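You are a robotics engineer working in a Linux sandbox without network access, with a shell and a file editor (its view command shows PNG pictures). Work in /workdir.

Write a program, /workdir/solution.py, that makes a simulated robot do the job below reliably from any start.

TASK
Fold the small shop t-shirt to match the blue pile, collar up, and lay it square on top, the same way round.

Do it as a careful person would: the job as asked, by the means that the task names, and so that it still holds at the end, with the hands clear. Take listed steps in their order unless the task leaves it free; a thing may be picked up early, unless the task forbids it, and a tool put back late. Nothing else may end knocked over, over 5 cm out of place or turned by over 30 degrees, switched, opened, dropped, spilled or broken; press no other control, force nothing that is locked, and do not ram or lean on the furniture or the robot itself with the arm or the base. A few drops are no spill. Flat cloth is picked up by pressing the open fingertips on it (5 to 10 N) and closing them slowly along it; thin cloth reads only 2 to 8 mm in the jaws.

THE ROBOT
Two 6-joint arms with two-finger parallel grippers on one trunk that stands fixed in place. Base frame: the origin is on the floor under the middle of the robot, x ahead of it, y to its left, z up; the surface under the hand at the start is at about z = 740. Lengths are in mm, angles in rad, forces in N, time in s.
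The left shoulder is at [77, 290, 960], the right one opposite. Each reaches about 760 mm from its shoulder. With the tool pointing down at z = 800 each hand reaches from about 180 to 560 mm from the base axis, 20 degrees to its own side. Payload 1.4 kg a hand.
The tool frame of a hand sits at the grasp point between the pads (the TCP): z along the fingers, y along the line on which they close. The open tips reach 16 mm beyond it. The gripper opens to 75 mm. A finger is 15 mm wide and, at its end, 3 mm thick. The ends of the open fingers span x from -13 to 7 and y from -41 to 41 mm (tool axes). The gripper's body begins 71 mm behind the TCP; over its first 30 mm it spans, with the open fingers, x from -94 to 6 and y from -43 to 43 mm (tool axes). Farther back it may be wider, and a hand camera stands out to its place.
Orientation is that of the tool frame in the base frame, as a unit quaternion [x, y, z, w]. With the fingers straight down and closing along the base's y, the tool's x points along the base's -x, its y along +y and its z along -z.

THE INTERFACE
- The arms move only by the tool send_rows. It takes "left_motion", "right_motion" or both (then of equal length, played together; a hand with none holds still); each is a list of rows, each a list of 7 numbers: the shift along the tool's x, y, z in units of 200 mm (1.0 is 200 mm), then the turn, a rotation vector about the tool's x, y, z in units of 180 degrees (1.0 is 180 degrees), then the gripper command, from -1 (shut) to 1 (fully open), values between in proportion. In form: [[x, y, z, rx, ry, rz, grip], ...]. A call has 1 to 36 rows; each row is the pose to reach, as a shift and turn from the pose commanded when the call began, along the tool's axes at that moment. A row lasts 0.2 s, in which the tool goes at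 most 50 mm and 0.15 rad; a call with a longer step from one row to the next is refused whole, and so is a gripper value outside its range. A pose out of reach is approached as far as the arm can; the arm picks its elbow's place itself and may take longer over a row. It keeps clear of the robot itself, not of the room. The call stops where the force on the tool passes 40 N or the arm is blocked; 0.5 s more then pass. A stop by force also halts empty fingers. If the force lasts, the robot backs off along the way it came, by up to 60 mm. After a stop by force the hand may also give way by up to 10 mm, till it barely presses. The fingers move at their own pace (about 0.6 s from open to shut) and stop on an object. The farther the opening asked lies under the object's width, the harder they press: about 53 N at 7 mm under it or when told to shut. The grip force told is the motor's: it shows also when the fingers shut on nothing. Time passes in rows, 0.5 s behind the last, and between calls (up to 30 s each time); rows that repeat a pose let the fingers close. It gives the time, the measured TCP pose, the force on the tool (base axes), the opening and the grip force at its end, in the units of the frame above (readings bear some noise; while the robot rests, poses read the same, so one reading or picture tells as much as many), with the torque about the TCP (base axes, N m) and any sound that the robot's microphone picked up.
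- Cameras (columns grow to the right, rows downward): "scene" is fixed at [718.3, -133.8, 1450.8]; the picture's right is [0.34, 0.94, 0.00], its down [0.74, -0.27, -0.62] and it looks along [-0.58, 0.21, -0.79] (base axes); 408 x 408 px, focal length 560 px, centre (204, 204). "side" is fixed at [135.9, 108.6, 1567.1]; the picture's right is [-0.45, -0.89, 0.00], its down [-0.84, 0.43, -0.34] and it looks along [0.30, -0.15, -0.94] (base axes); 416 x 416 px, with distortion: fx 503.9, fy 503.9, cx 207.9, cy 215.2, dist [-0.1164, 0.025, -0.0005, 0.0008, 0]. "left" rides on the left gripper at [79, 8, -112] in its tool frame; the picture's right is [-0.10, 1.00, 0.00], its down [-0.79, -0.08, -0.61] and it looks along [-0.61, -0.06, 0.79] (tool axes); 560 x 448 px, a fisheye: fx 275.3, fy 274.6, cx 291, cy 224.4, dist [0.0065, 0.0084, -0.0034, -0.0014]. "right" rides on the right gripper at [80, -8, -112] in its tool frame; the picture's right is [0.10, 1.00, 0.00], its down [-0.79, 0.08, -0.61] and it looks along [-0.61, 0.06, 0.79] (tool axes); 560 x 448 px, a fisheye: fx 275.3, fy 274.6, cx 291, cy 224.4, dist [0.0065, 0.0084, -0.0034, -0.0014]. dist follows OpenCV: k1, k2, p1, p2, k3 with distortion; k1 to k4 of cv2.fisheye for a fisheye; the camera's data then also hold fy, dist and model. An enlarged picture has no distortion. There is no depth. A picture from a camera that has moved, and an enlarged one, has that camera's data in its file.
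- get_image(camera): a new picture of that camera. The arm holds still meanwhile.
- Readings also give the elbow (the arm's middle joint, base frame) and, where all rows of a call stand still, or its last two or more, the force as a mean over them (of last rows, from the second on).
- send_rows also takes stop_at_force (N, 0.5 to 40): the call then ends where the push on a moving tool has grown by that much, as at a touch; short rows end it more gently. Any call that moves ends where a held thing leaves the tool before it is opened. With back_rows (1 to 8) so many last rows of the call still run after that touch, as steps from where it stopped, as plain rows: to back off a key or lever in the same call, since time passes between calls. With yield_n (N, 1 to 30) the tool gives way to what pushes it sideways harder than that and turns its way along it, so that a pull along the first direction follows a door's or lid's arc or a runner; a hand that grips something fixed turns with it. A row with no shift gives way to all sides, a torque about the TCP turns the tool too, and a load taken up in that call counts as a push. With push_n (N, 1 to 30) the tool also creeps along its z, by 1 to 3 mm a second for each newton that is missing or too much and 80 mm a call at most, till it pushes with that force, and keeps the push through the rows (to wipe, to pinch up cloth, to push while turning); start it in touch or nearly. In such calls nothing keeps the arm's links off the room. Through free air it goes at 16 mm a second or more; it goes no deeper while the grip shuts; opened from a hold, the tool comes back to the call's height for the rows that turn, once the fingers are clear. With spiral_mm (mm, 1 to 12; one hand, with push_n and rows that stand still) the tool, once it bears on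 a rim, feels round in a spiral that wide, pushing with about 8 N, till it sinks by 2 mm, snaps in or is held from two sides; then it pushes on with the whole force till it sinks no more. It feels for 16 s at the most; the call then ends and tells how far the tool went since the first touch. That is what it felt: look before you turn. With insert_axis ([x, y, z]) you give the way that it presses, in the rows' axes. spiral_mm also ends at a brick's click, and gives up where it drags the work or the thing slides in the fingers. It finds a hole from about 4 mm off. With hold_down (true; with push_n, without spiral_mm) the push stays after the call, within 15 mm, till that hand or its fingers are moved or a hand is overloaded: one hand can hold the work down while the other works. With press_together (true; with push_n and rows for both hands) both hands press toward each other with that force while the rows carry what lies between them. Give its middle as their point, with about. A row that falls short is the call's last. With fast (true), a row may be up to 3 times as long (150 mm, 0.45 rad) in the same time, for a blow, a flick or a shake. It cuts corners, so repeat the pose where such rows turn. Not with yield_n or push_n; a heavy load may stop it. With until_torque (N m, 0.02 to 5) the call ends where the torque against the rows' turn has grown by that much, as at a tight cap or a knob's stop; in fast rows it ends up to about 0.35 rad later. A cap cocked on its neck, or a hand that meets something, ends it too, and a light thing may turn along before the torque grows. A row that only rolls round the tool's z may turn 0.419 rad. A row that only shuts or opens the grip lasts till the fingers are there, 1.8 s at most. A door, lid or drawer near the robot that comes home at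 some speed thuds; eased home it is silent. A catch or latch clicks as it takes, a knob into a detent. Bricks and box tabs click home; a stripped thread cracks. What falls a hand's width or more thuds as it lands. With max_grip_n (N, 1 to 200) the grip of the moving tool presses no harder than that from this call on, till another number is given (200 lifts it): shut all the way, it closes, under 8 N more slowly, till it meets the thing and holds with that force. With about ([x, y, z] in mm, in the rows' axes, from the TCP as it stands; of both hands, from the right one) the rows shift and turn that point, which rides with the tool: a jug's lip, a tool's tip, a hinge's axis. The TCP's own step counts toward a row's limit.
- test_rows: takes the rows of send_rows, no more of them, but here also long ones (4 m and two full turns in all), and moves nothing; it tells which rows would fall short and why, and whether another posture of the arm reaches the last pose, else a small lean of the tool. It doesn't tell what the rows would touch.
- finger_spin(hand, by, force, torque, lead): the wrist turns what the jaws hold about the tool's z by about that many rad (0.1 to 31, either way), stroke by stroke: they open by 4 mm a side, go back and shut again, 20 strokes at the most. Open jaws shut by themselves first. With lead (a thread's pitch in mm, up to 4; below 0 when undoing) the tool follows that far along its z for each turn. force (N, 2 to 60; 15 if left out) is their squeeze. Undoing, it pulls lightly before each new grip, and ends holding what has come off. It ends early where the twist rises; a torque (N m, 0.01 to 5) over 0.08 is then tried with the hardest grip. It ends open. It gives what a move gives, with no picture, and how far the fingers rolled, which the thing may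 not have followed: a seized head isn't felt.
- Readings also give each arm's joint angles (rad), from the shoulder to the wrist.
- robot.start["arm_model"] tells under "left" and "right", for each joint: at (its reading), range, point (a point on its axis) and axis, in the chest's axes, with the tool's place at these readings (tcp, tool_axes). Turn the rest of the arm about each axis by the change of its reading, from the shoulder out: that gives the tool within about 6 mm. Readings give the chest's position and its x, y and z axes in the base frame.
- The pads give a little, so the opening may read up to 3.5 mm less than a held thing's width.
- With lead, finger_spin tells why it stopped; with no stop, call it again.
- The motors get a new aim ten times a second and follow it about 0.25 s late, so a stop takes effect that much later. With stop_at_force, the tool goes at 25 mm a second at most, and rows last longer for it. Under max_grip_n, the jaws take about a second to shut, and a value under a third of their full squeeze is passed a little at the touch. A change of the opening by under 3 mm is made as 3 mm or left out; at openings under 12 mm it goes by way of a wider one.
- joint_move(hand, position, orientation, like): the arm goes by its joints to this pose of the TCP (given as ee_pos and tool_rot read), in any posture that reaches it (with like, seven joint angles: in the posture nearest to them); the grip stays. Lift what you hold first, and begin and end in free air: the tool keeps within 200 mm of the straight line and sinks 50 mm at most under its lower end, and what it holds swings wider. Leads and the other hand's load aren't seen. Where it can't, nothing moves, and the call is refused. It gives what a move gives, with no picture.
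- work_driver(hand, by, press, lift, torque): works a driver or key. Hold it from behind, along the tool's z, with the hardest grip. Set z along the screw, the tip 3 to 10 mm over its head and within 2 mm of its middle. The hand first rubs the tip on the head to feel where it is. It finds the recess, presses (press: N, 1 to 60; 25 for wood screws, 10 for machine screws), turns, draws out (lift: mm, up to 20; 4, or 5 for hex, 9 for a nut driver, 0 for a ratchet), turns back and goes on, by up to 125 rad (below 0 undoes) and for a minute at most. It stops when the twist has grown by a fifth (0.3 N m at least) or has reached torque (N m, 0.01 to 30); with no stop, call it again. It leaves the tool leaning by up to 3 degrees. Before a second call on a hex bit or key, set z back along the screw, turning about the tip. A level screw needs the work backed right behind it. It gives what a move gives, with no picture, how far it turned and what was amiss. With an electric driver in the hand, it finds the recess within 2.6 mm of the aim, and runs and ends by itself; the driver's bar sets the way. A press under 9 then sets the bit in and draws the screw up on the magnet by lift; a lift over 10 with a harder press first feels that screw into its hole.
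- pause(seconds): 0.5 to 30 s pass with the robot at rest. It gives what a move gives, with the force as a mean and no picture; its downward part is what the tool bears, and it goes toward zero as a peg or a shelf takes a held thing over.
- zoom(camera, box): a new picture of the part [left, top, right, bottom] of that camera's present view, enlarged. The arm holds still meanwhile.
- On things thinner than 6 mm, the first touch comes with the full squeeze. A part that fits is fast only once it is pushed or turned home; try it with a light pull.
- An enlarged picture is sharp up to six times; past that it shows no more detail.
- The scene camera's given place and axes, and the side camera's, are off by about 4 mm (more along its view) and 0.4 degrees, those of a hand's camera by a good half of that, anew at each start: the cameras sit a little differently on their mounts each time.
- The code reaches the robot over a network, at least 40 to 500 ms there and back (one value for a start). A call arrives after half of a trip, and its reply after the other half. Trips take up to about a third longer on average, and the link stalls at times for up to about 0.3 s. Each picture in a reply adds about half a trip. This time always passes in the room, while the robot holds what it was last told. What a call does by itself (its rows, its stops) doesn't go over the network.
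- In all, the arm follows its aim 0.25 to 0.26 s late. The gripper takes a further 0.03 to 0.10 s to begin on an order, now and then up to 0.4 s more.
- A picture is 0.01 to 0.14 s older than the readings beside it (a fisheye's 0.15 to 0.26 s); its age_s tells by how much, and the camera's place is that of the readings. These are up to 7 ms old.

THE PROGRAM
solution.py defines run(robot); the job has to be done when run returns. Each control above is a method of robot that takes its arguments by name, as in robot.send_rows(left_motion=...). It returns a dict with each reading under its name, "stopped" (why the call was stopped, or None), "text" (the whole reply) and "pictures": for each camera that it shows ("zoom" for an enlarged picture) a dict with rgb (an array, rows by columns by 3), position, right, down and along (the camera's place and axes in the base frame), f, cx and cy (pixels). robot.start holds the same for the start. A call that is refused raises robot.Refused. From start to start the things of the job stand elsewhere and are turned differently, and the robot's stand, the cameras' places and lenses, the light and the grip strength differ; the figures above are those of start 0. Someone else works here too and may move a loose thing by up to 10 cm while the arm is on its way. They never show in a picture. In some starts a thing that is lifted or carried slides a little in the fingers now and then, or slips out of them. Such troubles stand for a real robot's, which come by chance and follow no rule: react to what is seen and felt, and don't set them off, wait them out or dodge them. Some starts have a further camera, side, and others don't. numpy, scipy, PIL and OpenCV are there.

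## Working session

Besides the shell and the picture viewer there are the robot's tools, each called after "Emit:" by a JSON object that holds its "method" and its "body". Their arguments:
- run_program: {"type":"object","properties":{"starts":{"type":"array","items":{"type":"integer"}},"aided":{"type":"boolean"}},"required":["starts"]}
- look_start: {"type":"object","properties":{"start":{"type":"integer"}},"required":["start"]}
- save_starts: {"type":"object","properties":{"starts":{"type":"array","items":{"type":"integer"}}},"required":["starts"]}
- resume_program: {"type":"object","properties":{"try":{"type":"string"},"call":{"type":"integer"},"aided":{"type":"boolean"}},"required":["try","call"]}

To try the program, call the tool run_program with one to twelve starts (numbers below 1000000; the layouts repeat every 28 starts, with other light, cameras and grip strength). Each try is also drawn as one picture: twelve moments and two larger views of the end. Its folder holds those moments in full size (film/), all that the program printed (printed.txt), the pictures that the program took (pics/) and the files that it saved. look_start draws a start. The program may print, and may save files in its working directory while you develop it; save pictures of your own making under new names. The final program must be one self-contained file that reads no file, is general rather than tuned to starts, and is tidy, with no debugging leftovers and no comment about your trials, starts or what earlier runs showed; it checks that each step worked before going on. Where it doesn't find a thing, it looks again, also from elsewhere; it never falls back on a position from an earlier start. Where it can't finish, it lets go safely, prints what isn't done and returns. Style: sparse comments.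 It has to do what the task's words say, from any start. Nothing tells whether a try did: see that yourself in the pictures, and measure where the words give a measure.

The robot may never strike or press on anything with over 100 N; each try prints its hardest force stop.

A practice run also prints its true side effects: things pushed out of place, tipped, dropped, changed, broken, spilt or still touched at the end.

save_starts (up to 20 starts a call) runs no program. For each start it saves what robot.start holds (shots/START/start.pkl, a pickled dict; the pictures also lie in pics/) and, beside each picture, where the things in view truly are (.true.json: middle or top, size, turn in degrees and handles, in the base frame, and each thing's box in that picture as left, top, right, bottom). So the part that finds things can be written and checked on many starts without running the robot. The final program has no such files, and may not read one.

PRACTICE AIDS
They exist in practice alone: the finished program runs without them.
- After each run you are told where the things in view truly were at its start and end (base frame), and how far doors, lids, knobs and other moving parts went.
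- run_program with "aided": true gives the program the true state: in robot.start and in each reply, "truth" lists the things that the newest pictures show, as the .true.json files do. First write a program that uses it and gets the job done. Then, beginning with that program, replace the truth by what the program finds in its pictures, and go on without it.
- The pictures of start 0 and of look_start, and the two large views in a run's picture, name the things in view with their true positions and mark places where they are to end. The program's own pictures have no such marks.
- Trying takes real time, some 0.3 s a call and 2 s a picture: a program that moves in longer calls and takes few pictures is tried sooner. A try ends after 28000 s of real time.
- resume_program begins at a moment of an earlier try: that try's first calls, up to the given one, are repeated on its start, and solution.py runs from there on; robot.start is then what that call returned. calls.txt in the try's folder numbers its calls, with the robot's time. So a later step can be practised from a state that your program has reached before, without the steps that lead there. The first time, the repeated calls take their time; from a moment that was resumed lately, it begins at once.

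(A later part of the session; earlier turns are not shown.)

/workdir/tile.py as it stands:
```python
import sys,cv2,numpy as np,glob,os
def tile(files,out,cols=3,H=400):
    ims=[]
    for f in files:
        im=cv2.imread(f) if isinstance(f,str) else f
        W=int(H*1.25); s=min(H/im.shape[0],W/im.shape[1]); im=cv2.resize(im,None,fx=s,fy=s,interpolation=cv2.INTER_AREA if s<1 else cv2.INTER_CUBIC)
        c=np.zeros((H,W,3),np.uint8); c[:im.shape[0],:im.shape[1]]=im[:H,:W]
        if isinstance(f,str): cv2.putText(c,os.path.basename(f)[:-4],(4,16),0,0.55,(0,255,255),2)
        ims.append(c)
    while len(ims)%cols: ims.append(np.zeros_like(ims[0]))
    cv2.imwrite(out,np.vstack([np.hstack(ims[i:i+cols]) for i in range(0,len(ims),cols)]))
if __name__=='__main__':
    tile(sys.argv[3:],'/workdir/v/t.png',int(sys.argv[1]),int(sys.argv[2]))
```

```bash
cd /workdir; cat src/c_hands.py; cat src/dbg.py; cat src/f1.py; cat src/g1.py
```

```text
class Hands:
    """Moves both hands; a waypoint is the true place of the fingertips, their attitude and the opening."""

    def __init__(self, robot):
        self.robot, self.state = robot, robot.start
        self.arms = {h: Arm(h, robot.start) for h in HANDS}
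        self.command = {h: self.joints(h) for h in HANDS}
        self.goal = dict(self.command)
        self.opening = {h: self.width(h) for h in HANDS}

    def joints(self, hand):
        return np.array(self.state[hand + "_joint angles"])[JOINTS]

    def tip(self, hand):
        return self.arms[hand].tip(self.joints(hand))[:2]

    def aim(self, hand):
        return self.arms[hand].tip(self.goal[hand])[:2]

    def width(self, hand):
        return self.state[hand + "_width"]

    def push(self, hand):
        return self.state[hand + "_contact_force"][2]

    def view(self, camera, extra=np.zeros(6)):
        picture = self.robot.get_image(camera=camera)["pictures"][camera]
        return View(picture, self.arms[camera], self.joints(camera)) if camera in HANDS else View(picture, extra=extra)

    def send(self, rows, **options):
        """Play rows of (joint angles, opening); False if they were cut short."""
        for first in range(0, len(next(iter(rows.values()))), 36):
            part = {h: r[first:first + 36] for h, r in rows.items()}
            motions = {}
            for hand, steps in part.items():
                P, R = self.arms[hand].forward(self.command[hand])[:2]
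                poses = [(*self.arms[hand].forward(q)[:2], w) for q, w in steps]
                motions[hand + "_motion"] = [
                    np.r_[R.T @ (p - P) / 200, R.T @ turn_between(R, r) / np.pi, np.clip(w / 37.5 - 1, -1, 1)].tolist()
                    for p, r, w in poses]
            self.state = self.robot.send_rows(**motions, **options)
            cut = self.state["stopped"] or "out of reach" in self.state["text"]
            for hand, steps in part.items():
                self.command[hand], self.opening[hand] = steps[-1]
                if cut:
                    self.command[hand] = self.goal[hand] = self.joints(hand)
            if cut:
                return False
        return True

    def follow(self, paths, speed=200, rest=0, **options):
        """Each hand passes its waypoints on straight lines, in step with the other."""
        rows = {h: [(self.goal[h], self.opening[h])] for h in paths}
        for points in zip(*paths.values()):
            legs = {h: self.leg(self.arms[h], rows[h][-1], *point) for h, point in zip(paths, points)}
            for hand, steps in self.paced(legs, speed).items():
                rows[hand] += steps
        for hand, steps in rows.items():
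            offset, self.goal[hand] = self.command[hand] - self.goal[hand], steps[-1][0]
            rows[hand] = [(q + offset * max(0, 1 - i / min(3, len(steps) - 1)), w) for i, (q, w) in enumerate(steps)]
        return self.send({h: r[1:] + r[-1:] * rest for h, r in rows.items()}, **options)

    @staticmethod
    def leg(arm, start, tip, R, opening=None):
        (q0, w0), q1 = start, arm.solve(np.array(tip, float), R)
        a, b, w1 = arm.tip(q0)[0], arm.tip(q1)[0], w0 if opening is None else opening

        def at(t):
            q = q0 + (q1 - q0) * t
            return arm.solve(a + (b - a) * t, arm.tip(q)[1], q), w0 + (w1 - w0) * t
        return at, np.linalg.norm(b - a), np.abs(q1 - q0)[3:].max()

    def paced(self, legs, speed):
        n = int(max(max(length / (0.2 * speed), swing / 0.1) for _, length, swing in legs.values())) + 1
        while True:
            rows = {h: [leg[0](t) for t in np.linspace(0, 1, n + 1)] for h, leg in legs.items()}
            excess = 0
            for hand, steps in rows.items():
                poses = [self.arms[hand].forward(q)[:2] for q, _ in steps]
                for (p, r), (P, R) in zip(poses, poses[1:]):
                    excess = max(excess, np.linalg.norm(P - p) / 42, np.linalg.norm(turn_between(r, R)) / 0.125)
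            if excess <= 1:
                return {h: r[1:] for h, r in rows.items()}
            if n > 150:
                raise Failed("an arm has no smooth way to its goal")
            n = int(n * excess) + 1

    def go(self, goals, speed=200, rest=0):
        return self.follow({h: [g] for h, g in goals.items()}, speed, rest)

    def settle(self, hands, tolerance=2.5, rounds=2):
        """Make up for the joints' friction."""
        for _ in range(rounds):
            off = [h for h in hands if np.linalg.norm(self.aim(h)[0] - self.tip(h)[0]) > tolerance]
            if off:
                self.send({h: [(self.command[h] + np.clip(self.goal[h] - self.joints(h), -0.03, 0.03), self.opening[h])] for h in off})

    def shifted(self, hand, shift, swing=np.zeros(3)):
        """The present command, with the fingertips moved by shift and turned by swing."""
        arm = self.arms[hand]
        p, R, _ = arm.tip(self.command[hand])
        return arm.solve(p + shift, turn(swing) @ R, self.command[hand])

    def press(self, hands, force, first=14):
        """Sink in steps till each hand bears on what lies under it."""
        step = dict.fromkeys(hands, first)
        for _ in range(8):
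            if not self.send({h: [(self.shifted(h, -UP * d * t), self.opening[h]) for t in (0.5, 1)] for h, d in step.items()}):
                return False
            step = {h: np.clip(1.3 * (force - self.push(h)), 3, 8) for h in hands if self.push(h) < force - 0.7}
            if not step:
                return True
        return False

    def close(self, hands, drift=np.zeros(3)):
        """Shut the fingers slowly; True if each hand then holds something."""
        shares = np.minimum(np.arange(1, 9) / 6, 1)
        self.send({h: [(self.shifted(h, drift * t), self.opening[h] * (1 - t)) for t in shares] for h in hands})
        return self.holding(hands)

    def holding(self, hands):
        return all(self.width(h) > 0.4 for h in hands)

    def slide(self, paths, force):
        """Lead hands that press on the cloth through their waypoints, against the friction, keeping up their push."""
        for points in zip(*[path + path[-1:] for path in paths.values()]):
            rows = {}
            for hand, (p, R) in zip(paths, points):
                miss = at_height(p - self.tip(hand)[0], 0)
                step = unit(miss) * min(np.linalg.norm(miss), 60) + UP * np.clip(1.3 * (self.push(hand) - force), -5, 5)
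                swing = turn_between(self.arms[hand].tip(self.command[hand])[1], R)
                swing *= min(1, 0.45 / (np.linalg.norm(swing) + 1e-9))
                rows[hand] = [(self.shifted(hand, step * t, swing * t), self.opening[hand]) for t in (0.25, 0.5, 0.75, 1)]
            if not self.send(rows):
                break
        self.goal.update({h: self.joints(h) for h in paths})

    def rise(self, hands, z):
        low = [h for h in hands if self.aim(h)[0][2] < z - 5]
        if low:
            self.go({h: (at_height(self.aim(h)[0], z), self.aim(h)[1]) for h in low})

import os, pickle, time, traceback
np.set_printoptions(precision=1, suppress=True, linewidth=170)
T0 = time.time(); LOGF = open("log.txt", "w"); REC = []; TAG = ["start"]
def log(*a): print(*a, file=LOGF, flush=True)
def variant():
    if "VAR" in os.environ: return int(os.environ["VAR"])
    return int(os.path.basename(os.getcwd())[:3]) - int(open("/workdir/base.txt").read())
def start_number(): return int(os.getcwd().split("start")[1]) if "start" in os.getcwd() else 0
class Spy:
    def __init__(s, r): s.r = r; s.start = r.start; s.Refused = r.Refused; s.n = 0; s.truth = {}; s.note(r.start)
    def note(s, o):
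        for t in o.get("truth") or []:
            s.truth["shirt" if "small" in t["name"] else "pile%d" % (t["centre"][2] > 760)] = t
    def __getattr__(s, name):
        def call(**k):
            o = getattr(s.r, name)(**k); s.n += 1
            if o.get("pictures"): s.note(o)
            if o.get("stopped"): log("  !!", s.n, o["stopped"][:200])
            ex = [l for l in o["text"].split("\n") if l and not l.startswith(("left_", "right_", "time_s", "chest", "stopped", "taken", "pictures", "stops so far")) and "joints allow" not in l]
            if ex and name != "get_image": log("  >>", s.n, ex)
            return o
        return call
def fr(F): return None if F is None else f"({F.origin[0]:.0f},{F.origin[1]:.0f})@{F.angle:.1f}"
def show(H, tag, hs=HANDS):
    for h in hs:
        p, R = H.tip(h); g, G = H.aim(h); c = H.arms[h].tip(H.command[h])[0]
        log(f"  {tag} #{H.robot.n} t={H.state['time_s']:.0f}/{time.time()-T0:.0f} {h[0]} tip={p.round()} err={(p-g).round()} cmd={(c-p).round()} rerr={np.degrees(turn_between(G,R)).round()} F={np.array(H.state[h+'_contact_force']).round()} w={H.width(h)}")
def after(cls, name, f):
    old = getattr(cls, name)
    def new(s, *a, **k):
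        try: r = old(s, *a, **k)
        except Exception as e: f(s, e, *a); raise
        f(s, r, *a); return r
    setattr(cls, name, new)
def _view(H, v, cam, *_):
    if isinstance(v, Exception): return
    REC.append(dict(tag=TAG[0], cam=cam, picture={**v.picture, "rgb": cv2.imencode(".jpg", v.picture["rgb"], [1, 95])[1]}, view=v, n=H.robot.n, truth=dict(H.robot.truth)))
def dump():
    pickle.dump([{**{k: x for k, x in r.items() if k != "view"}, "position": r["view"].position, "axes": r["view"].axes} for r in REC], open("rec.pkl", "wb"))
after(Hands, "view", _view)
after(Hands, "press", lambda H, r, hs, *a: show(H, f"press {r}", hs))
after(Hands, "close", lambda H, r, hs, *a: show(H, f"close {r}", hs))
after(Hands, "slide", lambda H, r, p, *a: [show(H, f"slide to {p[h][-1][0][:2].round()}", [h]) for h in p])
after(Job, "carry", lambda J, r, p, *a: show(J.hands, "carry", p))
after(Job, "refit", lambda J, r, v, o, F, spot, *a: log(f"  refit pic{len(REC)}", spot, F(*spot)[:2].round(), "->", r if isinstance(r, Exception) else f"{(r(*spot)-F(*spot))[:2].round()} {r.angle-F.angle:.1f}"))
after(Map, "agreement", lambda M, r, *a: log(f"  agree {r:.2f}"))
after(Map, "search", lambda M, r, *a: log(f"  search {fr(r[0])} {r[1]:.2f}"))
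after(Job, "find_packet", lambda J, r: log(f"  packet pic{len(REC)}", fr(J.packet), J.size))
_leg = Hands.leg
def leg(arm, start, tip, R, opening=None):
    s = arm.strain(np.array(tip, float), R)
    if s > 6: log("  strain", round(s, 1), np.array(tip).round(), "q", np.degrees(arm.solve(np.array(tip, float), R)).round())
    return _leg(arm, start, tip, R, opening)
Hands.leg = staticmethod(leg)
def save_state(J, k):
    pickle.dump(dict(n=J.hands.robot.n, err={h: J.arms[h].error for h in HANDS}, hands={a: getattr(J.hands, a) for a in ("command", "goal", "opening")},
                     job={a: (("F", x.origin, x.angle) if isinstance(x, Frame) else x) for a, x in J.__dict__.items() if a not in ("hands", "arms")}), open(f"state{k}.pkl", "wb"))
    if k == 0: pickle.dump(J.hands.robot.start, open("start.pkl", "wb"))
def load_state(robot, run, k):
    spy = Spy(robot); spy.start = {**pickle.load(open(f"/workdir/runs/{run}/start.pkl", "rb")), **{a: x for a, x in robot.start.items() if a != "pictures"}}
    J = Job(spy); d = pickle.load(open(f"/workdir/runs/{run}/state{k}.pkl", "rb"))
    for h in HANDS: J.arms[h].error = d["err"][h]
    J.hands.__dict__.update(d["hands"])
    J.__dict__.update({a: Frame(*x[1:]) if isinstance(x, tuple) and x[0] == "F" else x for a, x in d["job"].items()})
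    return J
def play(J, first=0, last=99):
    for k, (name, step) in enumerate(J.steps()):
        if not first <= k <= last: continue
        TAG[0] = f"{k}"; log(f"== {k} {name}")
        try: step()
        except Exception as e:
            log("FAILED", traceback.format_exc()[-400:]); print("failed", name, repr(e))
            TAG[0] = "fail"; J.glance(*HANDS); J.clear(); J.look(J.hands.tip("left")[0] * [1, 0, 1]); dump(); return
        log(f"-- {k} call {J.hands.robot.n} t={J.hands.state['time_s']:.0f}/{time.time()-T0:.0f} pics {len(REC)} shirt", fr(J.shirt), "packet", fr(J.packet), "pile", fr(J.pile))
        log("   truth", {a: b for a, b in J.hands.robot.truth.get("shirt", {}).items() if a not in ("name", "box", "corners")})
        save_state(J, k); dump()
def measure(t):
    """Truth of a folded shirt in its own frame."""
    c = np.array(t["corners"])[:, :2]; neck = np.array(t["neck"][:2]); mid = c.mean(0)
    m = (c + np.roll(c, -1, 0)) / 2; k = np.linalg.norm(m - neck, axis=1).argmin()
    a = heading(m[k] - m[k - 2]); F = Frame(mid, a)
    return F, f"true {fr(F)} size {np.linalg.norm(m[k]-m[k-2]):.0f}x{np.linalg.norm(m[k-1]-m[k-3]):.0f} neck {F.local(neck).round()} hem {F.local(np.array(t['own_corners'])[:2]).round().ravel()} z {t['centre'][2]:.0f} top {t['top_z']:.0f}"
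after(Job, "find_packet", lambda J, r: "shirt" in J.hands.robot.truth and log("  ", measure(J.hands.robot.truth["shirt"])[1]))

def run(robot):
    play(Job(Spy(robot)))

def run(robot):
    J = load_state(robot, "033_start375", 5); H = J.hands; var = variant(); log("variant", var)
    force, W, inset, mode = [(4, 40, 32, 0), (6, 0, 32, 1)][var]
    J.find_packet()
    for k in range(3):
        K = J.packet; by = 68; c = K(0, 0); shift = np.array([12, -15, 0.])
        a0 = min(K.angle + heading((J.size / 2 - inset) * [i, j]) + np.arange(-4, 5) * 0 for i, j in [(1, 1)])[0] if 0 else 90 - by / 2
        d = np.abs(toward(a0 - K.angle)[:2]); r = min((J.size / 2 - inset) / d); log("r", r)
        def pose(h, t, z):
            a = a0 + by * t; p = at_height(c + shift * t + SIDE[h] * (r + 5 * min(1, 3 * t)) * toward(a), z)
            if mode == 0: return p, attitude(a - 90 - 70 * SIDE[h], 22)
            return p, attitude(a - 90, 5, lean=-15 * SIDE[h])
        H.rise(HANDS, 850)
        H.follow({h: [(*pose(h, 0, 850), W), pose(h, 0, 768)] for h in HANDS}); H.settle(HANDS, rounds=1)
        H.press(HANDS, force, 12)
        H.slide({h: [pose(h, t, 745) for t in np.arange(1, 6) / 5] for h in HANDS}, force)
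        J.packet = Frame(c + shift, K.angle + by - 10)
        J.find_packet()
    dump()
```

```bash
cd /workdir; cat src/d_job.py
```

```text
# Half the outline of the shirt with its side folded in, and the visible size of a folded shirt.
STRIP = np.array([(0, 98), (250, 108), (470, 108), (490, 70), (503, 56), (490, 35), (485, 0)], float)
FOLDED = (226, 204)
PILE_TOP = TABLE + 41
# A towed packet pivots about a point this far behind its middle.
AXLE = 62

T = dict(corner=(25, 168), corner_to=(25, 48), corner_apex=45, sleeve=(355, 250), sleeve_to=(362, -30), sleeve_apex=110, sleeve_yaw=25,
         land=70, climb=850, beyond=8)


class Job:
    """The steps of the job; self.shirt is the frame at the hem's middle, self.packet that of the folded shirt."""

    def __init__(self, robot):
        self.hands = Hands(robot)
        self.arms = self.hands.arms
        self.mounts = {camera: np.zeros(6) for camera in robot.start["pictures"] if camera not in HANDS}
        self.halves = self.shirt = self.packet = self.size = self.pile = self.nearest = self.hem = None

    def outline(self):
        return joined(self.halves["left"], self.halves["right"])

    def glance(self, *hands):
        return [self.hands.view(h) for h in hands] + [self.hands.view(*mount) for mount in self.mounts.items()]

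    def lookout(self, hand, centre, side=None, height=935):
        arm = self.arms[hand]
        p = at_height(centre, 0) + 150 * toward(90 * SIDE[hand] if side is None else side)
        p = at_height(arm.base, height) + toward(arm.bearing(p)) * np.clip(arm.distance(p), 260, 440)
        yaw = arm.bearing(p) + np.clip(wrap(heading(centre[:2] - p[:2]) - arm.bearing(p)), -105, 105)
        return p, attitude(yaw), 75

    def look(self, centre):
        self.hands.rise(HANDS, 850)
        self.hands.go({h: self.lookout(h, centre) for h in HANDS}, 240, rest=1)
        return self.glance(*HANDS)

    def rest(self, hand):
        return np.array([320, 430 * SIDE[hand], 930]), attitude(-30 * SIDE[hand]), 75

    def alone(self, hand, goal):
        """Move one hand to its goal and the other out of its way."""
        self.hands.rise(HANDS, 830)
        self.hands.go({h: goal if h == hand else self.rest(h) for h in HANDS}, 240)

    def search(self, outline, guess, turns=24):
        """Look for the cloth near its last place, then round it: its rough frame, and the views."""
        centre, views = guess(*(outline.min(0) + outline.max(0)) / 2), []
        for shift in ((0, 0, 0), (-80, 150, 0), (80, -150, 0)):
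            views += self.look(centre + shift)
            chart = Map(views, CLOTH, 6, self.pile.place(rectangle(290, 270)))
            frame, score = chart.search(outline, guess.angle + np.arange(-turns, turns + 1, 4))
            if score > 0.4:
                return frame, views
        raise Failed("the shirt is not to be seen")

    def find_shirt(self):
        frame, views = self.search(self.outline(), self.shirt)
        self.shirt = Edges(views, radius=2).fit(self.outline, frame, 20)[0]
        return views

    def find_packet(self):
        frame, views = self.search(rectangle(*FOLDED), self.packet, 40)
        self.packet, self.size = Edges(views, radius=7, least_slope=-1).fit(rectangle, frame, 20, FOLDED, (20, 20))

    def refit(self, views, outline, frame, spot, within, radius=0):
        """The frame as these views show it round the spot."""
        at = Frame(frame(*spot), frame.angle)
        at = Edges(views, radius=radius, spot=at.origin, within=within).fit(lambda: outline - spot, at, 20)[0]
        frame = Frame(at(-spot[0], -spot[1]), at.angle)
        if Map(views, CLOTH + radius, 5).agreement(frame.place(outline), at.origin, within) < 0.5:
            raise Missed("the shirt is not where it was")
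        return frame

    def survey(self):
        """Find the shirt and the pile, and calibrate arms and cameras on the shirt's outline."""
        H = self.hands
        views = [H.view(h) for h in HANDS]
        for p, yaw, tilt, roll in (((480, 150, 900), -20, 15, 20), ((400, 300, 950), 90, 0, 0),
                                   ((420, 250, 955), -5, 10, -70), ((300, 400, 930), 20, 0, -60)):
            H.go({h: (np.array(p) * [1, SIDE[h], 1], attitude(yaw * SIDE[h], tilt, roll * SIDE[h]), 20) for h in HANDS}, 240, rest=1)
            views += [H.view(h) for h in HANDS]
        fixed = {camera: H.view(camera) for camera in self.mounts}
        views += fixed.values()
        frame, score = Map(views, CLOTH, 10).search(Shirt(None).outline(), range(-180, 180, 5))
        if score < 0.4:
            raise Missed("no flat shirt is to be seen")
        shirt = calibrate(Shirt(frame), views, self.arms)
        self.mounts = {camera: view.extra for camera, view in fixed.items()}
        self.shirt, self.halves = shirt.frame, dict.fromkeys(HANDS, shirt.half)
        covered = self.shirt.place(self.outline())
        self.pile, score = Map(views, PILE_TOP - 6, 8, covered).search(rectangle(244, 215), range(-90, 90, 6))
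        if score < 0.25:
            raise Missed("no pile is to be seen")
        self.nearest = covered[:, 0].min() - 20

    def push_along(self, hand, spot, shift):
        """Press on the cloth with open fingers and slide it."""
        H, arm = self.hands, self.arms[hand]
        yaw = arm.bearing(spot + shift / 2)
        R = arm.stance(spot, yaw)
        self.alone(hand, (spot + 110 * UP, R, 50))
        H.go({hand: (spot + 18 * UP, R)})
        H.press([hand], 5, 10)
        way = np.linspace(spot, spot + shift, int(np.linalg.norm(shift) / 45) + 2)[1:]
        H.slide({hand: [(p, arm.stance(p, yaw)) for p in way]}, 5)
        H.rise([hand], 850)

    def centre(self):
        """Bring the shirt to where both arms reach across it."""
        S, outline = self.shirt, self.outline()
        rim = S.place(np.concatenate([np.linspace(a, b, 8) for a, b in zip(outline, np.roll(outline, 1, 0))]))

        def farthest(shift):
            return max(self.arms[h].distance(S(350, -30 * SIDE[h]) + shift) for h in HANDS)

        def gap(shift):
            return np.linalg.norm(np.maximum(np.abs(self.pile.local(rim + shift[:2])) - [122, 112], 0), axis=1).min()
        if farthest(np.zeros(3)) < 645:
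            return
        room = max(rim[:, 0].min() - self.nearest, 0)
        shifts = [np.array([-dx, dy, 0.0]) for dx in (0, room / 2, room) for dy in range(-160, 161, 10)]
        shift = min((s for s in shifts if gap(s) >= min(25, gap(np.zeros(3)))),
                    key=lambda s: max(farthest(s), 600) + 0.15 * np.linalg.norm(s))
        if np.linalg.norm(shift) < 25:
            return
        hand = "left" if shift[1] > 0 else "right"
        self.push_along(hand, S(255, 0) + 125 * unit(shift), shift)
        self.shirt = Frame(S.origin + shift[:2], S.angle)
        self.find_shirt()

    def pinch(self, goals, force):
        H = self.hands
        H.go({h: (at_height(p, TABLE + 20), R) for h, (p, R) in goals.items()})
        H.settle(goals, rounds=1)
        if not H.press(goals, force, 10) or not H.close(goals):
            raise Missed("the fingers got no hold of the cloth")

    def carry(self, paths, speed=120, rest=0):
        if not self.hands.follow(paths, speed, rest) or not self.hands.holding(paths):
            raise Missed("the cloth slipped from the fingers")

    def flip(self, hand, spot, target, apex, swing=0):
        """Pinch the flat shirt at the spot and lay that over onto the target."""
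        H, arm, S = self.hands, self.arms[hand], self.shirt
        spot, target = (np.array(p) * [1, SIDE[hand]] for p in (spot, target))
        Ra = arm.stance(S(*spot), S.angle)
        self.alone(hand, (S(*spot, 850), Ra, 36))
        H.go({hand: (S(*spot, TABLE + 45), Ra)}, rest=1)
        a, b = self.refit([H.view(hand)], self.outline(), S, spot, 120)(*spot), S(*target)
        Rb = arm.stance(b, S.angle - swing * SIDE[hand])
        self.pinch({hand: (a, Ra)}, 7)
        self.carry({hand: [(at_height(a + (b - a) * (1 - np.cos(np.pi * t)) / 2, TABLE + 4 + 10 * t + apex * abs(np.sin(np.pi * t)) ** 1.3),
                            blend(Ra, Rb, t)) for t in np.arange(1, 9) / 8]})
        p = H.aim(hand)[0]
        away = p + 25 * unit(b - a)
        H.follow({hand: [(p, Rb, 40), (away, Rb), (away + 70 * UP, Rb)]}, 120)

    def fold_side(self, hand):
        self.flip(hand, T["corner"], T["corner_to"], T["corner_apex"])
        self.flip(hand, T["sleeve"], T["sleeve_to"], T["sleeve_apex"], T["sleeve_yaw"])
        self.halves[hand] = STRIP
        self.find_shirt()

    def draw_near(self):
        """Slide the upper half toward the robot till both hands reach the shoulders from above."""
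        self.hem = self.shirt.origin
        for _ in range(3):
            S = self.shirt

            def farthest(shift):
                return max(self.arms[h].distance(S(446, 84 * SIDE[h]) + shift) for h in HANDS)
            if farthest(np.zeros(3)) < 530:
                return
            shifts = [-length * toward(S.angle) for length in range(30, 260, 10)]
            shift = min(shifts, key=lambda s: max(farthest(s), 512) + 0.2 * np.linalg.norm(s))
            self.push_along("right", S(max(225, 290 - S.origin[0] - shift[0]), 0), shift)
            guess = Frame(S.origin + shift[:2], S.angle)
            self.shirt = self.refit(self.look(guess(400, 0)), self.outline(), guess, (420, 0), 170, 2)
        raise Failed("the shoulders stay out of reach")

    def fold_down(self):
        """Lift the shoulders and lay them over onto the hem."""
        H, S = self.hands, self.shirt

        def both(F, u, z, lean, *opening):
            return {h: (F(u, 90 * SIDE[h], TABLE + z), sideways(h, F.angle, 30, lean), *opening) for h in HANDS}

        def path(*points):
            return {h: [p[h] for p in points] for h in HANDS}
        H.rise(HANDS, 850)
        H.follow({h: [(S(430, 160 * SIDE[h], 880), sideways(h, S.angle, 30, 10), 62),
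                      (S(446, 84 * SIDE[h], 800), sideways(h, S.angle, 35))] for h in HANDS}, 200, rest=1)
        S = self.refit([H.view(h) for h in HANDS], self.outline(), S, (446, 0), 160, 2)
        self.pinch({h: (S(446, 84 * SIDE[h]), sideways(h, S.angle, 35)) for h in HANDS}, 8)
        ahead = heading(S(446, 0)[:2] - self.hem)
        F = Frame(self.hem + toward(ahead)[:2] * max(0, 240 + 1.6 * abs(ahead) - self.hem[0]), ahead)
        u = F.local(S(446, 0))[0]
        self.carry(path(both(F, u + 5, 60, 15), both(F, max(u + 20, (u + 310) / 2), 160, 25), both(F, 305, 265, 35),
                        both(F, 235, 225, 15), both(F, 180, 165, 5)), rest=1)
        F = self.refit(self.glance(*HANDS), self.outline(), F, (0, 0), 170, 2)
        self.carry(path(both(F, 128, 100, 0), both(F, T["land"] + 20, 50, 0), both(F, T["land"], 20, 0)), rest=1)
        H.follow(path(both(F, T["land"], 20, 0, 30), both(F, T["land"] - 33, 20, -5), both(F, T["land"] - 40, 110, -5)), 120)
        self.packet = Frame(F(112, 0), F.angle + 180)

    def turn_round(self):
        """Tow the packet round by its fold till the collar points away from the robot."""
        H, hand, radius = self.hands, "left", 126
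        self.find_packet()
        K, spot = self.packet, (13 - self.size[0] / 2, 0)
        self.alone(hand, (K(*spot, 850), sideways(hand, K.angle + 180, 24, -4), 42))
        H.go({hand: (K(*spot, TABLE + 55), sideways(hand, K.angle + 180, 24, -4))}, rest=1)
        K = self.refit([H.view(hand)], rectangle(*self.size), K, spot, 160, 7)
        first = wrap(K.angle + 180)
        self.pinch({hand: (K(*spot), sideways(hand, first, 24, -4))}, 6)
        angles = np.linspace(first, 145, 10)
        axles = np.array([K(AXLE, 0) + radius * (toward(first + 90) - toward(a + 90)) for a in angles])
        axles += toward(first) * np.clip(max(self.nearest + 245, 468) - axles[-1, 0], 30, 165)
        path = [(p + (AXLE + 103) * toward(a) + 55 * UP, sideways(hand, a, 24, -4)) for p, a in zip(axles, angles)]
        ahead, (p, R) = toward(angles[-1]), path[-1]
        p = at_height(p + 25 * ahead, TABLE + 18)
        self.carry({hand: [(K(spot[0] - 10, 0) + 22 * UP, path[0][1]), *path, (p, R)]})
        upright = sideways(hand, angles[-1], 5)
        H.follow({hand: [(p, R, 30), (p + 35 * ahead + 5 * UP, upright), (p + 35 * ahead + 100 * UP, upright)]}, 100)
        self.packet = Frame(p - 103 * ahead, angles[-1] - 185)

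    def find_pile(self):
        H, views = self.hands, []
        for side in (110, 180, -90):
            self.alone("right", self.lookout("right", self.pile(0, 0), side, 930))
            H.go({"right": H.aim("right")})
            views.append(H.view("right"))
        frame, score = Map(views, PILE_TOP - 6, 6, self.packet.place(rectangle(290, 270))).search(rectangle(244, 215), range(-90, 90, 4))
        frame = Edges(views, PILE_TOP - 15, 6, 0.2).fit(rectangle, frame, 30, FOLDED, (3, 3))[0]
        mark = print_place(views, frame, PILE_TOP - 2)
        if score < 0.3 or mark is None:
            raise Missed("the pile is not to be seen")
        frame = Frame(frame.origin, frame.angle + 90 * round(wrap(heading(-mark)) / 90))
        self.pile = Edges(views, PILE_TOP - 15, 6, 0.2).fit(rectangle, frame, 30, FOLDED, (3, 3))[0]

    def tow_plan(self, pull):
        """The spot to grip, and the way (place, heading of the pull) that brings the packet to the pile along the heading pull."""
        K, P, depth = self.packet, self.pile, self.size[1] / 2 - 18
        spot = np.array([depth * np.tan(np.radians(wrap(pull + 90 - P.angle))), -depth])
        first = K.angle + heading(spot)
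        a, b = K(0, 0) - AXLE * toward(first), P(0, 0) - (AXLE + 330) * toward(pull)
        span = np.linalg.norm(b - a) / 3
        knots = np.array([a, a + span * toward(first), b - span * toward(pull), b])
        way = []
        for t in np.linspace(0, 1, 11):
            axle = np.array([(1 - t) ** 3, 3 * t * (1 - t) ** 2, 3 * t * t * (1 - t), t ** 3]) @ knots
            ahead = unit(np.array([(1 - t) ** 2, 2 * t * (1 - t), t * t]) @ np.diff(knots, axis=0))
            way.append((axle + (AXLE + np.linalg.norm(spot)) * ahead, heading(ahead)))
        return spot, way

    def tow_cost(self, pull):
        spot, way = self.tow_plan(pull)
        places, angles = np.array([p for p, _ in way]), np.array([a for _, a in way])
        bend = np.abs(wrap(np.diff(angles))) / np.linalg.norm(np.diff(places, axis=0), axis=1)
        corners = np.vstack([Frame(p, a - heading(spot)).place(rectangle(*self.size) - spot) for p, a in way[3:]])
        edge = min(self.nearest, self.pile.place(rectangle(*FOLDED))[:, 0].min() - 20)
        far = max(self.arms["right"].distance(p) for p in places[3:])
        return (spot[0] / 40) ** 2 + (bend.max() / 0.2) ** 2 + (max(0, edge - corners[:, 0].min()) / 15) ** 2 + (max(0, far - 580) / 15) ** 2

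    def stack(self):
        """Take the packet by its side and draw it up onto the pile."""
        H, hand = self.hands, "right"
        self.find_pile()
        self.find_packet()
        pull = min(self.pile.angle - 90 + np.arange(-32, 33, 2), key=self.tow_cost)
        K, spot = self.packet, self.tow_plan(pull)[0]

        def before(K, z):
            R = attitude(K.angle + 4, lean=30)
            return K(spot[0], spot[1] - 30, TABLE + z) + 25.5 * R[:, 1], R, 48
        self.alone(hand, before(K, 110))
        H.go({hand: before(K, 50)}, rest=1)
        self.packet = K = self.refit([H.view(hand)], rectangle(*self.size), K, spot, 170, 7)
        H.go({hand: before(K, 12)})
        H.settle([hand], rounds=1)
        H.press([hand], 3, 8)
        H.send({hand: [(H.shifted(hand, (30 * toward(K.angle + 90) + 2 * UP) * t), 48) for t in np.arange(1, 5) / 4]})
        if not H.close([hand], -9 * UP):
            raise Missed("the fingers got no hold of the folded shirt")
        H.goal[hand] = H.joints(hand)
        way = self.tow_plan(pull)[1]
        self.carry({hand: [(at_height(p, TABLE + 55), attitude(a - heading(spot), 8, lean=30)) for p, a in way[1:]]}, rest=1)
        H.view(hand)
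        P, ahead = self.pile, toward(pull)
        end = P(*spot) + T["beyond"] * ahead
        self.carry({hand: [(at_height(end - back * ahead, z), attitude(P.angle, 8, lean=lean))
                           for back, z, lean in ((260, T["climb"] - 10, 25), (190, T["climb"], 20), (85, T["climb"] - 5, 12), (28, 820, 8))]}, 100, rest=1)
        H.view(hand)
        p, R = at_height(end, PILE_TOP + 19), attitude(P.angle, 8, lean=5)
        self.carry({hand: [(p, R)]}, 80)
        H.settle([hand], rounds=1)
        H.view(hand)
        away = p + 50 * toward(P.angle - 90)
        H.follow({hand: [(p, R, 30), (away, attitude(P.angle, 12)), (away + 90 * UP, attitude(P.angle, 12), 50)]}, 100)

    def check(self):
        for side in (-90, 180, 110):
            self.alone("right", self.lookout("right", self.pile(0, 0), side, 940))
            self.hands.go({"right": self.hands.aim("right")})
            self.hands.view("right")

    def clear(self):
        """Let go and lift both hands."""
        H = self.hands
        H.go({h: (*H.aim(h), 50) for h in HANDS}, rest=2)
        H.rise(HANDS, 880)

    def steps(self):
        return [("find the shirt and the pile", self.survey), ("bring the shirt into reach", self.centre),
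                ("fold the right side in", lambda: self.fold_side("right")), ("fold the left side in", lambda: self.fold_side("left")),
                ("draw the shoulders near", self.draw_near), ("fold the shirt in half", self.fold_down),
                ("turn it round", self.turn_round), ("lay it on the pile", self.stack), ("check", self.check)]
```

View /workdir/start0/pics/000_scene.png

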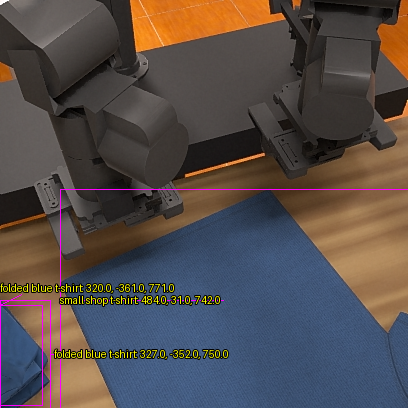

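```bash
cd /workdir; cat ov.py; cat dry.py; cat dryall.sh; cat /tmp/ls; ls runs | tail -20; cat runs/033_start375/log.txt | cut -c1-220
```

```text
import pickle,sys,glob,os
exec(open('/workdir/src/a_base.py').read()+open('/workdir/src/b_view.py').read())
from tile import tile
np.set_printoptions(precision=1,suppress=True,linewidth=170)
def load(r):
    p=dict(r['picture'])
    if p['rgb'].ndim<3: p['rgb']=cv2.imdecode(p['rgb'],1)
    v=View(p); v.position,v.axes=r['position'],r['axes']; return v
def rec(d): return pickle.load(open(sorted(glob.glob(f'/workdir/runs/{d}'))[-1]+'/rec.pkl','rb'))
def label(im,t): cv2.putText(im,t,(4,14),0,.45,(0,0,0),3); cv2.putText(im,t,(4,14),0,.45,(255,255,255),1); return im
def orth(vs,F,z,box,res,grid=50):
    """Mosaic of views on plane z in frame F; box=(u0,u1,v0,v1), u up."""
    U,V=np.meshgrid(np.arange(box[1],box[0],-res),np.arange(box[3],box[2],-res),indexing='ij')
    P=np.dstack([F.place(np.dstack([U,V])),np.full(U.shape,z)]); out=np.zeros(U.shape+(3,),np.uint8); best=np.zeros(U.shape)
    for v in vs:
        s=P-v.position; w=s[...,2]**2/(s**2).sum(2)**2*v.picture['f']**2
        ok=v.sample(np.float32(v.blue|v.wood|v.pale),P)>.3
        im=v.sample(v.picture['rgb'],P); w=w*(ok+.01)*(im.sum(2)>0)
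        g=np.median(v.picture['rgb'][v.blue>0],0) if v.blue.any() else np.array([60,90,130])
        im=np.uint8(np.clip(im*(np.array([65,100,150])/g),0,255))
        out[w>best]=im[w>best]; best=np.maximum(w,best)
    out=out[:,:,::-1].copy()
    if grid:
      for x in range(-1000,1000,grid):
        for y in range(-1000,1000,grid): cv2.circle(out,(int((box[3]-y)/res),int((box[1]-x)/res)),1,(0,255,255) if y else (0,0,255),-1)
    return out
def sheet(ims,c,out='/workdir/v/t.png'):
    H=max(i.shape[0] for i in ims); W=max(i.shape[1] for i in ims)
    ims=[cv2.copyMakeBorder(i,0,H-i.shape[0],0,W-i.shape[1]+2,cv2.BORDER_CONSTANT) for i in ims]
    while len(ims)%c: ims.append(ims[0]*0)
    cv2.imwrite(out,np.vstack([np.hstack(ims[i:i+c]) for i in range(0,len(ims),c)]))
def raw(r,H):
    im=load(r).picture['rgb'][:,:,::-1]; s=H/im.shape[0]; return cv2.resize(im,None,fx=s,fy=s,interpolation=cv2.INTER_AREA)
def state(d,k):
    j=pickle.load(open(sorted(glob.glob(f'/workdir/runs/{d}'))[-1]+f'/state{k}.pkl','rb'))['job']
    return {a:Frame(*x[1:]) if isinstance(x,tuple) and x[0]=='F' else x for a,x in j.items()}
if __name__=='__main__':
    # ov.py cols H RUN:i,j ... (raw pictures, 1-based)
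    ims=[]
    for a in sys.argv[3:]:
        d,ks=a.split(':'); R=rec(d)
        for k in ks.split(','):
            r=R[int(k)-1 if int(k)>0 else int(k)]; ims.append(label(raw(r,int(sys.argv[2])),f"{d[-8:]} {k} s{r['tag']} {r['cam']}"))
    sheet(ims,int(sys.argv[1]))
# kinematic dry run: python3 dry.py START [VAR]
import sys,os,pickle,runpy,numpy as np
from scipy.spatial.transform import Rotation as Rot
os.makedirs(f'/tmp/dry{sys.argv[1]}',exist_ok=True); os.chdir(f'/tmp/dry{sys.argv[1]}')
if len(sys.argv)>2: os.environ['VAR']=sys.argv[2]
G=runpy.run_path('/workdir/solution.py')
s0=pickle.load(open(f'/workdir/shots/{sys.argv[1]}/start.pkl','rb'))
BODY=np.array([[x,y,z] for x in(-94,6) for y in(-55,55) for z in(-71,-101)]+[[95,y,z] for y in(-20,20) for z in(-100,-130)]+[[x,y,-190] for x in(-84,-4) for y in(-40,40)],float)
class R:
    class Refused(Exception): pass
    def __init__(s):
        s.start=s0; s.arms={h:G['Arm'](h,s0) for h in G['HANDS']}; s.t=0
        s.q={h:np.array(s0[h+'_joint angles'])[G['JOINTS']] for h in s.arms}; s.w={h:75 for h in s.arms}
    def send_rows(s,**k):
        txt=[]
        base={h:s.arms[h].forward(s.q[h])[:2] for h in s.arms}
        n=len(k.get('left_motion') or k.get('right_motion')); assert n<=36
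        for i in range(n):
          pts={}
          for h,a in s.arms.items():
            if h+'_motion' in k:
                r=np.array(k[h+'_motion'][i]); P,Q=base[h]; p,q=P+Q@r[:3]*200,Q@G['turn'](r[3:6]*np.pi)
                p0,q0=a.forward(s.q[h])[:2]
                if np.linalg.norm(p-p0)>50 or np.linalg.norm(G['turn_between'](q0,q))>.15: raise s.Refused(f'step {p-p0} {G["turn_between"](q0,q)}')
                s.q[h]=a.solve(p+q@G['TIP'],q,s.q[h]); s.w[h]=(r[6]+1)*37.5
            P,Q,_,J=a.forward(s.q[h]); B=np.vstack([P+BODY@Q.T]); pts[h]=np.vstack([B,J[3:]])
            if B[:,2].min()<752: txt.append(f'LOW {h} {B[:,2].min():.0f}')
            if ((B[:,0]<168)&(B[:,2]<862)).any(): txt.append(f'BEAM {h}')
          d=np.linalg.norm(pts['left'][:,None]-pts['right'],axis=2).min()
          if d<35 and len(k)>1 and 'push_n' not in k: txt.append(f'NEAR {d:.0f}')
        s.t+=.2*n+.6
        o=dict(stopped=None,text='\n'.join(txt[:1]+txt[-1:]),time_s=s.t)
        for h,a in s.arms.items():
            o[h+'_joint angles']=np.insert(s.q[h],2,0).tolist(); o[h+'_width']=max(s.w[h],2.5); o[h+'_contact_force']=[0,0,max(0,(752-a.tip(s.q[h])[0][2])*.7)]
        return o
    def get_image(s,camera): return dict(pictures={camera:s0['pictures'][camera]},text='')
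J=G['Job']; Frame=G['Frame']; log=G['log']
import json
th=json.load(open(f'/workdir/shots/{sys.argv[1]}/pics/000_scene.true.json'))['things']
L=pickle.load(open('/workdir/layouts.pkl','rb'))[int(sys.argv[1])%28]
def survey(s):
    s.shirt=Frame(L['hem'],L['A']); s.pile=Frame(L['pile'],L['P']); s.halves=dict.fromkeys(G['HANDS'],G['Shirt'].TYPICAL); s.nearest=s.shirt.place(s.outline())[:,0].min()-20
J.survey=survey
J.find_shirt=lambda s:s.look(s.shirt(250,0))
def fp(s): s.look(s.packet(0,0)); s.size=np.array([230,212.])
J.find_packet=fp
J.refit=lambda s,v,o,F,*a:F
def fpile(s):
    for side in (110,180,-90): s.alone("right", s.lookout("right", s.pile(0, 0), side, 930))
J.find_pile=fpile
class V:
    picture=dict(rgb=np.zeros((2,2,3),np.uint8)); position=axes=0
G['Hands'].view=lambda *a:V()
_tp=J.tow_plan
G['after'](J,'stack',lambda s,r:log('  PULL',(p:=min(s.pile.angle-90+np.arange(-32,33,2),key=s.tow_cost)),s.tow_cost(p).round(1),s.tow_plan(p)[0]))
try: G['run'](R())
finally: print(open('log.txt').read())
cat /tmp/ls | tr ' ' '\n' | xargs -P2 -I{} sh -c 'python3 dry.py {} > /tmp/dry{}.txt 2>&1'; for s in $(cat /tmp/ls); do awk -v s=$s '/^==/{k=$2} />>|strain|FAILED|Error/{print s, k, $0}' /tmp/dry$s.txt | cut -c1-90 | awk '!($3=="strain" && $4<21)' | head -6; done
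0 1 2 3 5 6 7 8 10 11 12 14 15 16 17 18 19 21 22 23 24 26
032_start343
032_start344
032_start345
032_start346
032_start347
033_start364
033_start365
033_start366
033_start367
033_start368
033_start369
033_start370
033_start371
033_start372
033_start373
033_start374
033_start375
034_start375
035_start375
036_start375
== 0 find the shirt and the pile
  search (199,92)@-5.0 0.91
  search (340,-436)@-12.0 0.79
-- 0 call 16 t=18/33 pics 12 shirt (188,82)@-3.9 packet None pile (340,-436)@-12.0
   truth {'centre': [453.0, 64.0, 742.0], 'top_z': 747.0, 'own_corners': [[181.0, -100.0, 742.0], [206.0, 264.0, 743.0], [598.0, 330.0, 743.0], [561.0, -218.0, 743.0]], 'lies_open': 1.0, 'neck': [676.0, 49.0, 742.0]}
== 1 bring the shirt into reach
-- 1 call 16 t=18/33 pics 12 shirt (188,82)@-3.9 packet None pile (340,-436)@-12.0
   truth {'centre': [453.0, 64.0, 742.0], 'top_z': 747.0, 'own_corners': [[181.0, -100.0, 742.0], [206.0, 264.0, 743.0], [598.0, 330.0, 743.0], [561.0, -218.0, 743.0]], 'lies_open': 1.0, 'neck': [676.0, 49.0, 742.0]}
== 2 fold the right side in
  agree 0.92
  refit pic13 [  25 -168] [201. -87.] -> [-2.  2.] 0.1
  press True #24 t=33/70 r tip=[201. -83. 744.] err=[  2.   2. -16.] cmd=[ -2.   1. -10.] rerr=[ 1. -0. -0.] F=[-0. -3.  9.] w=34.8
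  close True #25 t=36/115 r tip=[201. -73. 744.] err=[  2.  12. -16.] cmd=[ -2.  -8. -10.] rerr=[ 3.  0. -1.] F=[ 0. -1.  7.] w=3.0
  carry #26 t=39/158 r tip=[209.  26. 759.] err=[-0. -6.  5.] cmd=[ 0.  6. -5.] rerr=[-0. -0.  0.] F=[-2. -5.  2.] w=3.0
  agree 0.90
  refit pic14 [ 355 -250] [ 525. -192.] -> [-28.  28.] -10.6
  press True #40 t=58/245 r tip=[ 502. -162.  742.] err=[  5.   2. -18.] cmd=[ -1.  -2. -20.] rerr=[ 0. -2. -0.] F=[ 1. -0.  7.] w=35.1
  close True #41 t=62/273 r tip=[ 504. -162.  742.] err=[  7.   3. -18.] cmd=[ -3.  -2. -20.] rerr=[ 0. -2. -0.] F=[-0. -0.  8.] w=1.9
  carry #42 t=68/307 r tip=[551.  85. 765.] err=[-0. -2. 11.] cmd=[  0.   2. -11.] rerr=[ 1.  1. -1.] F=[1. 0. 0.] w=1.9
  search (181,85)@-3.9 0.88
-- 2 call 49 t=74/332 pics 18 shirt (185,82)@-3.9 packet None pile (340,-436)@-12.0
   truth {'centre': [453.0, 97.0, 745.0], 'top_z': 776.0, 'own_corners': [[207.0, 54.0, 754.0], [203.0, 259.0, 743.0], [596.0, 328.0, 742.0], [563.0, 83.0, 752.0]], 'lies_open': 0.77, 'neck': [671.0, 46.0, 742.0]}
== 3 fold the left side in
  agree 0.95
  refit pic19 [ 25 168] [222. 248.] -> [-2. -6.] 0.6
  press True #57 t=89/354 l tip=[224. 241. 740.] err=[  4.  -1. -20.] cmd=[-5. -1. -9.] rerr=[ 0. -1.  0.] F=[ 1.  1. 10.] w=34.8
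  close True #58 t=97/391 l tip=[221. 233. 740.] err=[  2.  -9. -20.] cmd=[-2.  6. -9.] rerr=[-2. -0.  1.] F=[ 0. -1. 10.] w=3.0
  carry #59 t=100/403 l tip=[210. 136. 759.] err=[-3.  7.  5.] cmd=[ 3. -7. -5.] rerr=[ 1. -0. -1.] F=[-2.  2.  1.] w=3.0
  agree 0.88
  refit pic20 [355 250] [556. 307.] -> [-36. -24.] 9.4
  press True #74 t=122/460 l tip=[536. 282. 738.] err=[ 16.  -2. -22.] cmd=[ -6.  -2. -23.] rerr=[ 0. -4.  0.] F=[-2.  1.  7.] w=35.6
  close True #75 t=124/474 l tip=[538. 283. 738.] err=[ 18.  -0. -22.] cmd=[ -8.  -3. -23.] rerr=[ 1. -4.  0.] F=[1. 0. 8.] w=1.6
  carry #76 t=130/500 l tip=[548.  29. 769.] err=[ 3.  2. 15.] cmd=[ -3.  -2. -15.] rerr=[-1. -0.  1.] F=[ 1. -0.  2.] w=1.6
  search (175,89)@-3.9 0.84
-- 3 call 83 t=137/518 pics 24 shirt (178,86)@-2.9 packet None pile (340,-436)@-12.0
   truth {'centre': [445.0, 69.0, 748.0], 'top_z': 784.0, 'own_corners': [[202.0, 63.0, 754.0], [201.0, 147.0, 756.0], [561.0, 33.0, 777.0], [557.0, 86.0, 747.0]], 'lies_open': 0.52, 'neck': [666.0, 54.0, 742.0]}
== 4 draw the shoulders near
  press True #93 t=152/567 r tip=[437.  76. 745.] err=[  7.   3. -15.] cmd=[ -7.  -3. -23.] rerr=[ 1. -1.  0.] F=[-0. -1.  4.] w=50.0
  slide [-140.    7.   -0.] #96 t=158/599 r tip=[293.  87. 745.] err=[0. 0. 0.] cmd=[-36. -26. -19.] rerr=[0. 0. 0.] F=[6. 4. 7.] w=49.7
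  agree 0.77
  refit pic28 (420, 0) [458.  71.] -> [-7.  1.] -1.3
-- 4 call 102 t=163/614 pics 28 shirt (32,103)@-4.2 packet None pile (340,-436)@-12.0
   truth {'centre': [322.0, 73.0, 751.0], 'top_z': 794.0, 'own_corners': [[137.0, 44.0, 754.0], [131.0, 132.0, 752.0], [410.0, 35.0, 775.0], [403.0, 93.0, 747.0]], 'lies_open': 0.43, 'neck': [524.0, 67.0, 742.0]}
== 5 fold the shirt in half
  agree 0.70
  refit pic30 (446, 0) [476.  70.] -> [ 1. -6.] 2.4
  press True #112 t=178/655 l tip=[483. 145. 745.] err=[  4.  -3. -15.] cmd=[ -8.  -3. -23.] rerr=[-1. -1.  1.] F=[-5.  3. 10.] w=60.5
  press True #112 t=178/655 r tip=[480. -15. 745.] err=[  5.   5. -15.] cmd=[ -5.  -5. -27.] rerr=[ 2. -1.  0.] F=[-2. -3.  7.] w=62.1
  close True #113 t=183/687 l tip=[475. 140. 744.] err=[ -4.  -7. -16.] cmd=[  0.   2. -22.] rerr=[-2.  2.  1.] F=[-5.  2.  9.] w=5.1
  close True #113 t=183/687 r tip=[479.  -9. 744.] err=[  4.  11. -16.] cmd=[ -4. -11. -26.] rerr=[ 4. -0.  1.] F=[-3. -2.  8.] w=4.9
  carry #114 t=188/733 l tip=[437. 152. 903.] err=[ 5. -6. -2.] cmd=[-5.  6.  2.] rerr=[-0. -0.  0.] F=[ 3. -2.  1.] w=4.9
  carry #114 t=188/733 r tip=[425. -21. 899.] err=[ 6.  1. -6.] cmd=[-6. -1.  6.] rerr=[-0.  0. -1.] F=[5. 3. 1.] w=4.3
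  agree 0.96
  refit pic34 (0, 0) [246.  81.] -> [18. -3.] 1.3
  carry #119 t=193/777 l tip=[348. 162. 768.] err=[ 9. -3.  8.] cmd=[-9.  3. -8.] rerr=[-1. -2. -0.] F=[-0. -0.  3.] w=4.9
  carry #119 t=193/777 r tip=[339.  -7. 773.] err=[ 9.  9. 13.] cmd=[ -9.  -9. -13.] rerr=[ 2. -2.  1.] F=[1. 1. 3.] w=4.3
-- 5 call 120 t=196/794 pics 34 shirt (32,103)@-4.2 packet (376,72)@177.1 pile (340,-436)@-12.0
   truth {'centre': [419.0, 71.0, 793.0], 'top_z': 928.0, 'own_corners': [[281.0, 53.0, 753.0], [280.0, 142.0, 752.0], [384.0, 154.0, 782.0], [386.0, 34.0, 787.0]], 'lies_open': 0.27, 'neck': [453.0, 66.0, 901.0]}
== 6 turn it round
  search (378,72)@177.1 0.90
  packet pic38 (377,72)@176.7 [229.7 203.3]
  agree 0.74
  refit pic39 (np.float64(-101.84898341278897), 0) [479.  66.] -> [1. 1.] -1.1
  press True #136 t=215/854 l tip=[484.  66. 742.] err=[  4.  -1. -18.] cmd=[ -7.  -2. -23.] rerr=[-0. -1. -0.] F=[0. 1. 6.] w=41.6
  !! 137 stopped in row 5 (left hand): the held thing left the tool; the commanded pose is now the measured one
  close True #137 t=217/871 l tip=[480.  64. 744.] err=[0. 0. 0.] cmd=[0. 0. 0.] rerr=[0. 0. 0.] F=[-1.  1.  4.] w=7.3
  carry #138 t=225/916 l tip=[316. 408. 760.] err=[ 4. -4.  2.] cmd=[-4.  4. -2.] rerr=[-1.  0. -0.] F=[ 2. -1.  2.] w=3.0
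-- 6 call 139 t=228/930 pics 39 shirt (32,103)@-4.2 packet (397,353)@-40.0 pile (340,-436)@-12.0
   truth {'centre': [388.0, 73.0, 756.0], 'top_z': 787.0, 'own_corners': [[281.0, 54.0, 751.0], [280.0, 142.0, 752.0], [373.0, 149.0, 754.0], [378.0, 25.0, 754.0]], 'lies_open': 0.27, 'neck': [270.0, 87.0, 749.0]}
== 7 lay it on the pile
  search (330,-438)@-14.0 0.80
  search (396,336)@-44.0 0.85
  packet pic46 (399,342)@-43.4 [229.8 188. ]
  agree 0.90
  refit pic47 [ 19. -76.] [361. 274.] -> [11. -3.] -2.0
  press True #159 t=263/965 r tip=[365. 264. 758.] err=[ 1. -2. -7.] cmd=[  4.  -5. -16.] rerr=[-0.  0. -0.] F=[-1. -2.  4.] w=47.8
  close True #161 t=267/984 r tip=[387. 288. 757.] err=[23. 22. -8.] cmd=[  3.  -8. -22.] rerr=[ 3. -1. -1.] F=[-5. -6.  4.] w=7.0
  carry #162 t=274/1012 r tip=[ 315. -188.  791.] err=[-5.  1. -4.] cmd=[ 5. -1.  4.] rerr=[-1.  0. -1.] F=[-5.  1. -0.] w=6.5
  carry #164 t=279/1047 r tip=[ 321. -486.  820.] err=[-8. 12. -0.] cmd=[  8. -12.   0.] rerr=[ 2.  1. -1.] F=[-3.  5.  0.] w=6.2
  carry #166 t=281/1059 r tip=[ 319. -508.  802.] err=[-10.  18.   2.] cmd=[ 10. -18.  -2.] rerr=[ 3.  1. -1.] F=[-3.  4.  1.] w=6.5
-- 7 call 169 t=285/1087 pics 50 shirt (32,103)@-4.2 packet (412,337)@-45.4 pile (327,-440)@-12.3
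   truth {'centre': [313.0, -432.0, 793.0], 'top_z': 829.0, 'own_corners': [[420.0, -423.0, 791.0], [411.0, -517.0, 797.0], [319.0, -512.0, 793.0], [328.0, -379.0, 793.0]], 'lies_open': 0.24, 'neck': [414.0, -476.0, 796.
== 8 check
-- 8 call 178 t=300/1100 pics 53 shirt (32,103)@-4.2 packet (412,337)@-45.4 pile (327,-440)@-12.3
   truth {'centre': [311.0, -434.0, 791.0], 'top_z': 820.0, 'own_corners': [[420.0, -423.0, 790.0], [409.0, -526.0, 794.0], [317.0, -512.0, 793.0], [328.0, -379.0, 793.0]], 'lies_open': 0.26, 'neck': [416.0, -479.0, 789.
```

```bash
cd /workdir; python3 ov.py 4 336 033_start375:15,16,21,22,35,36,44,45,51,52,53,41
```

```text
(no output)
```

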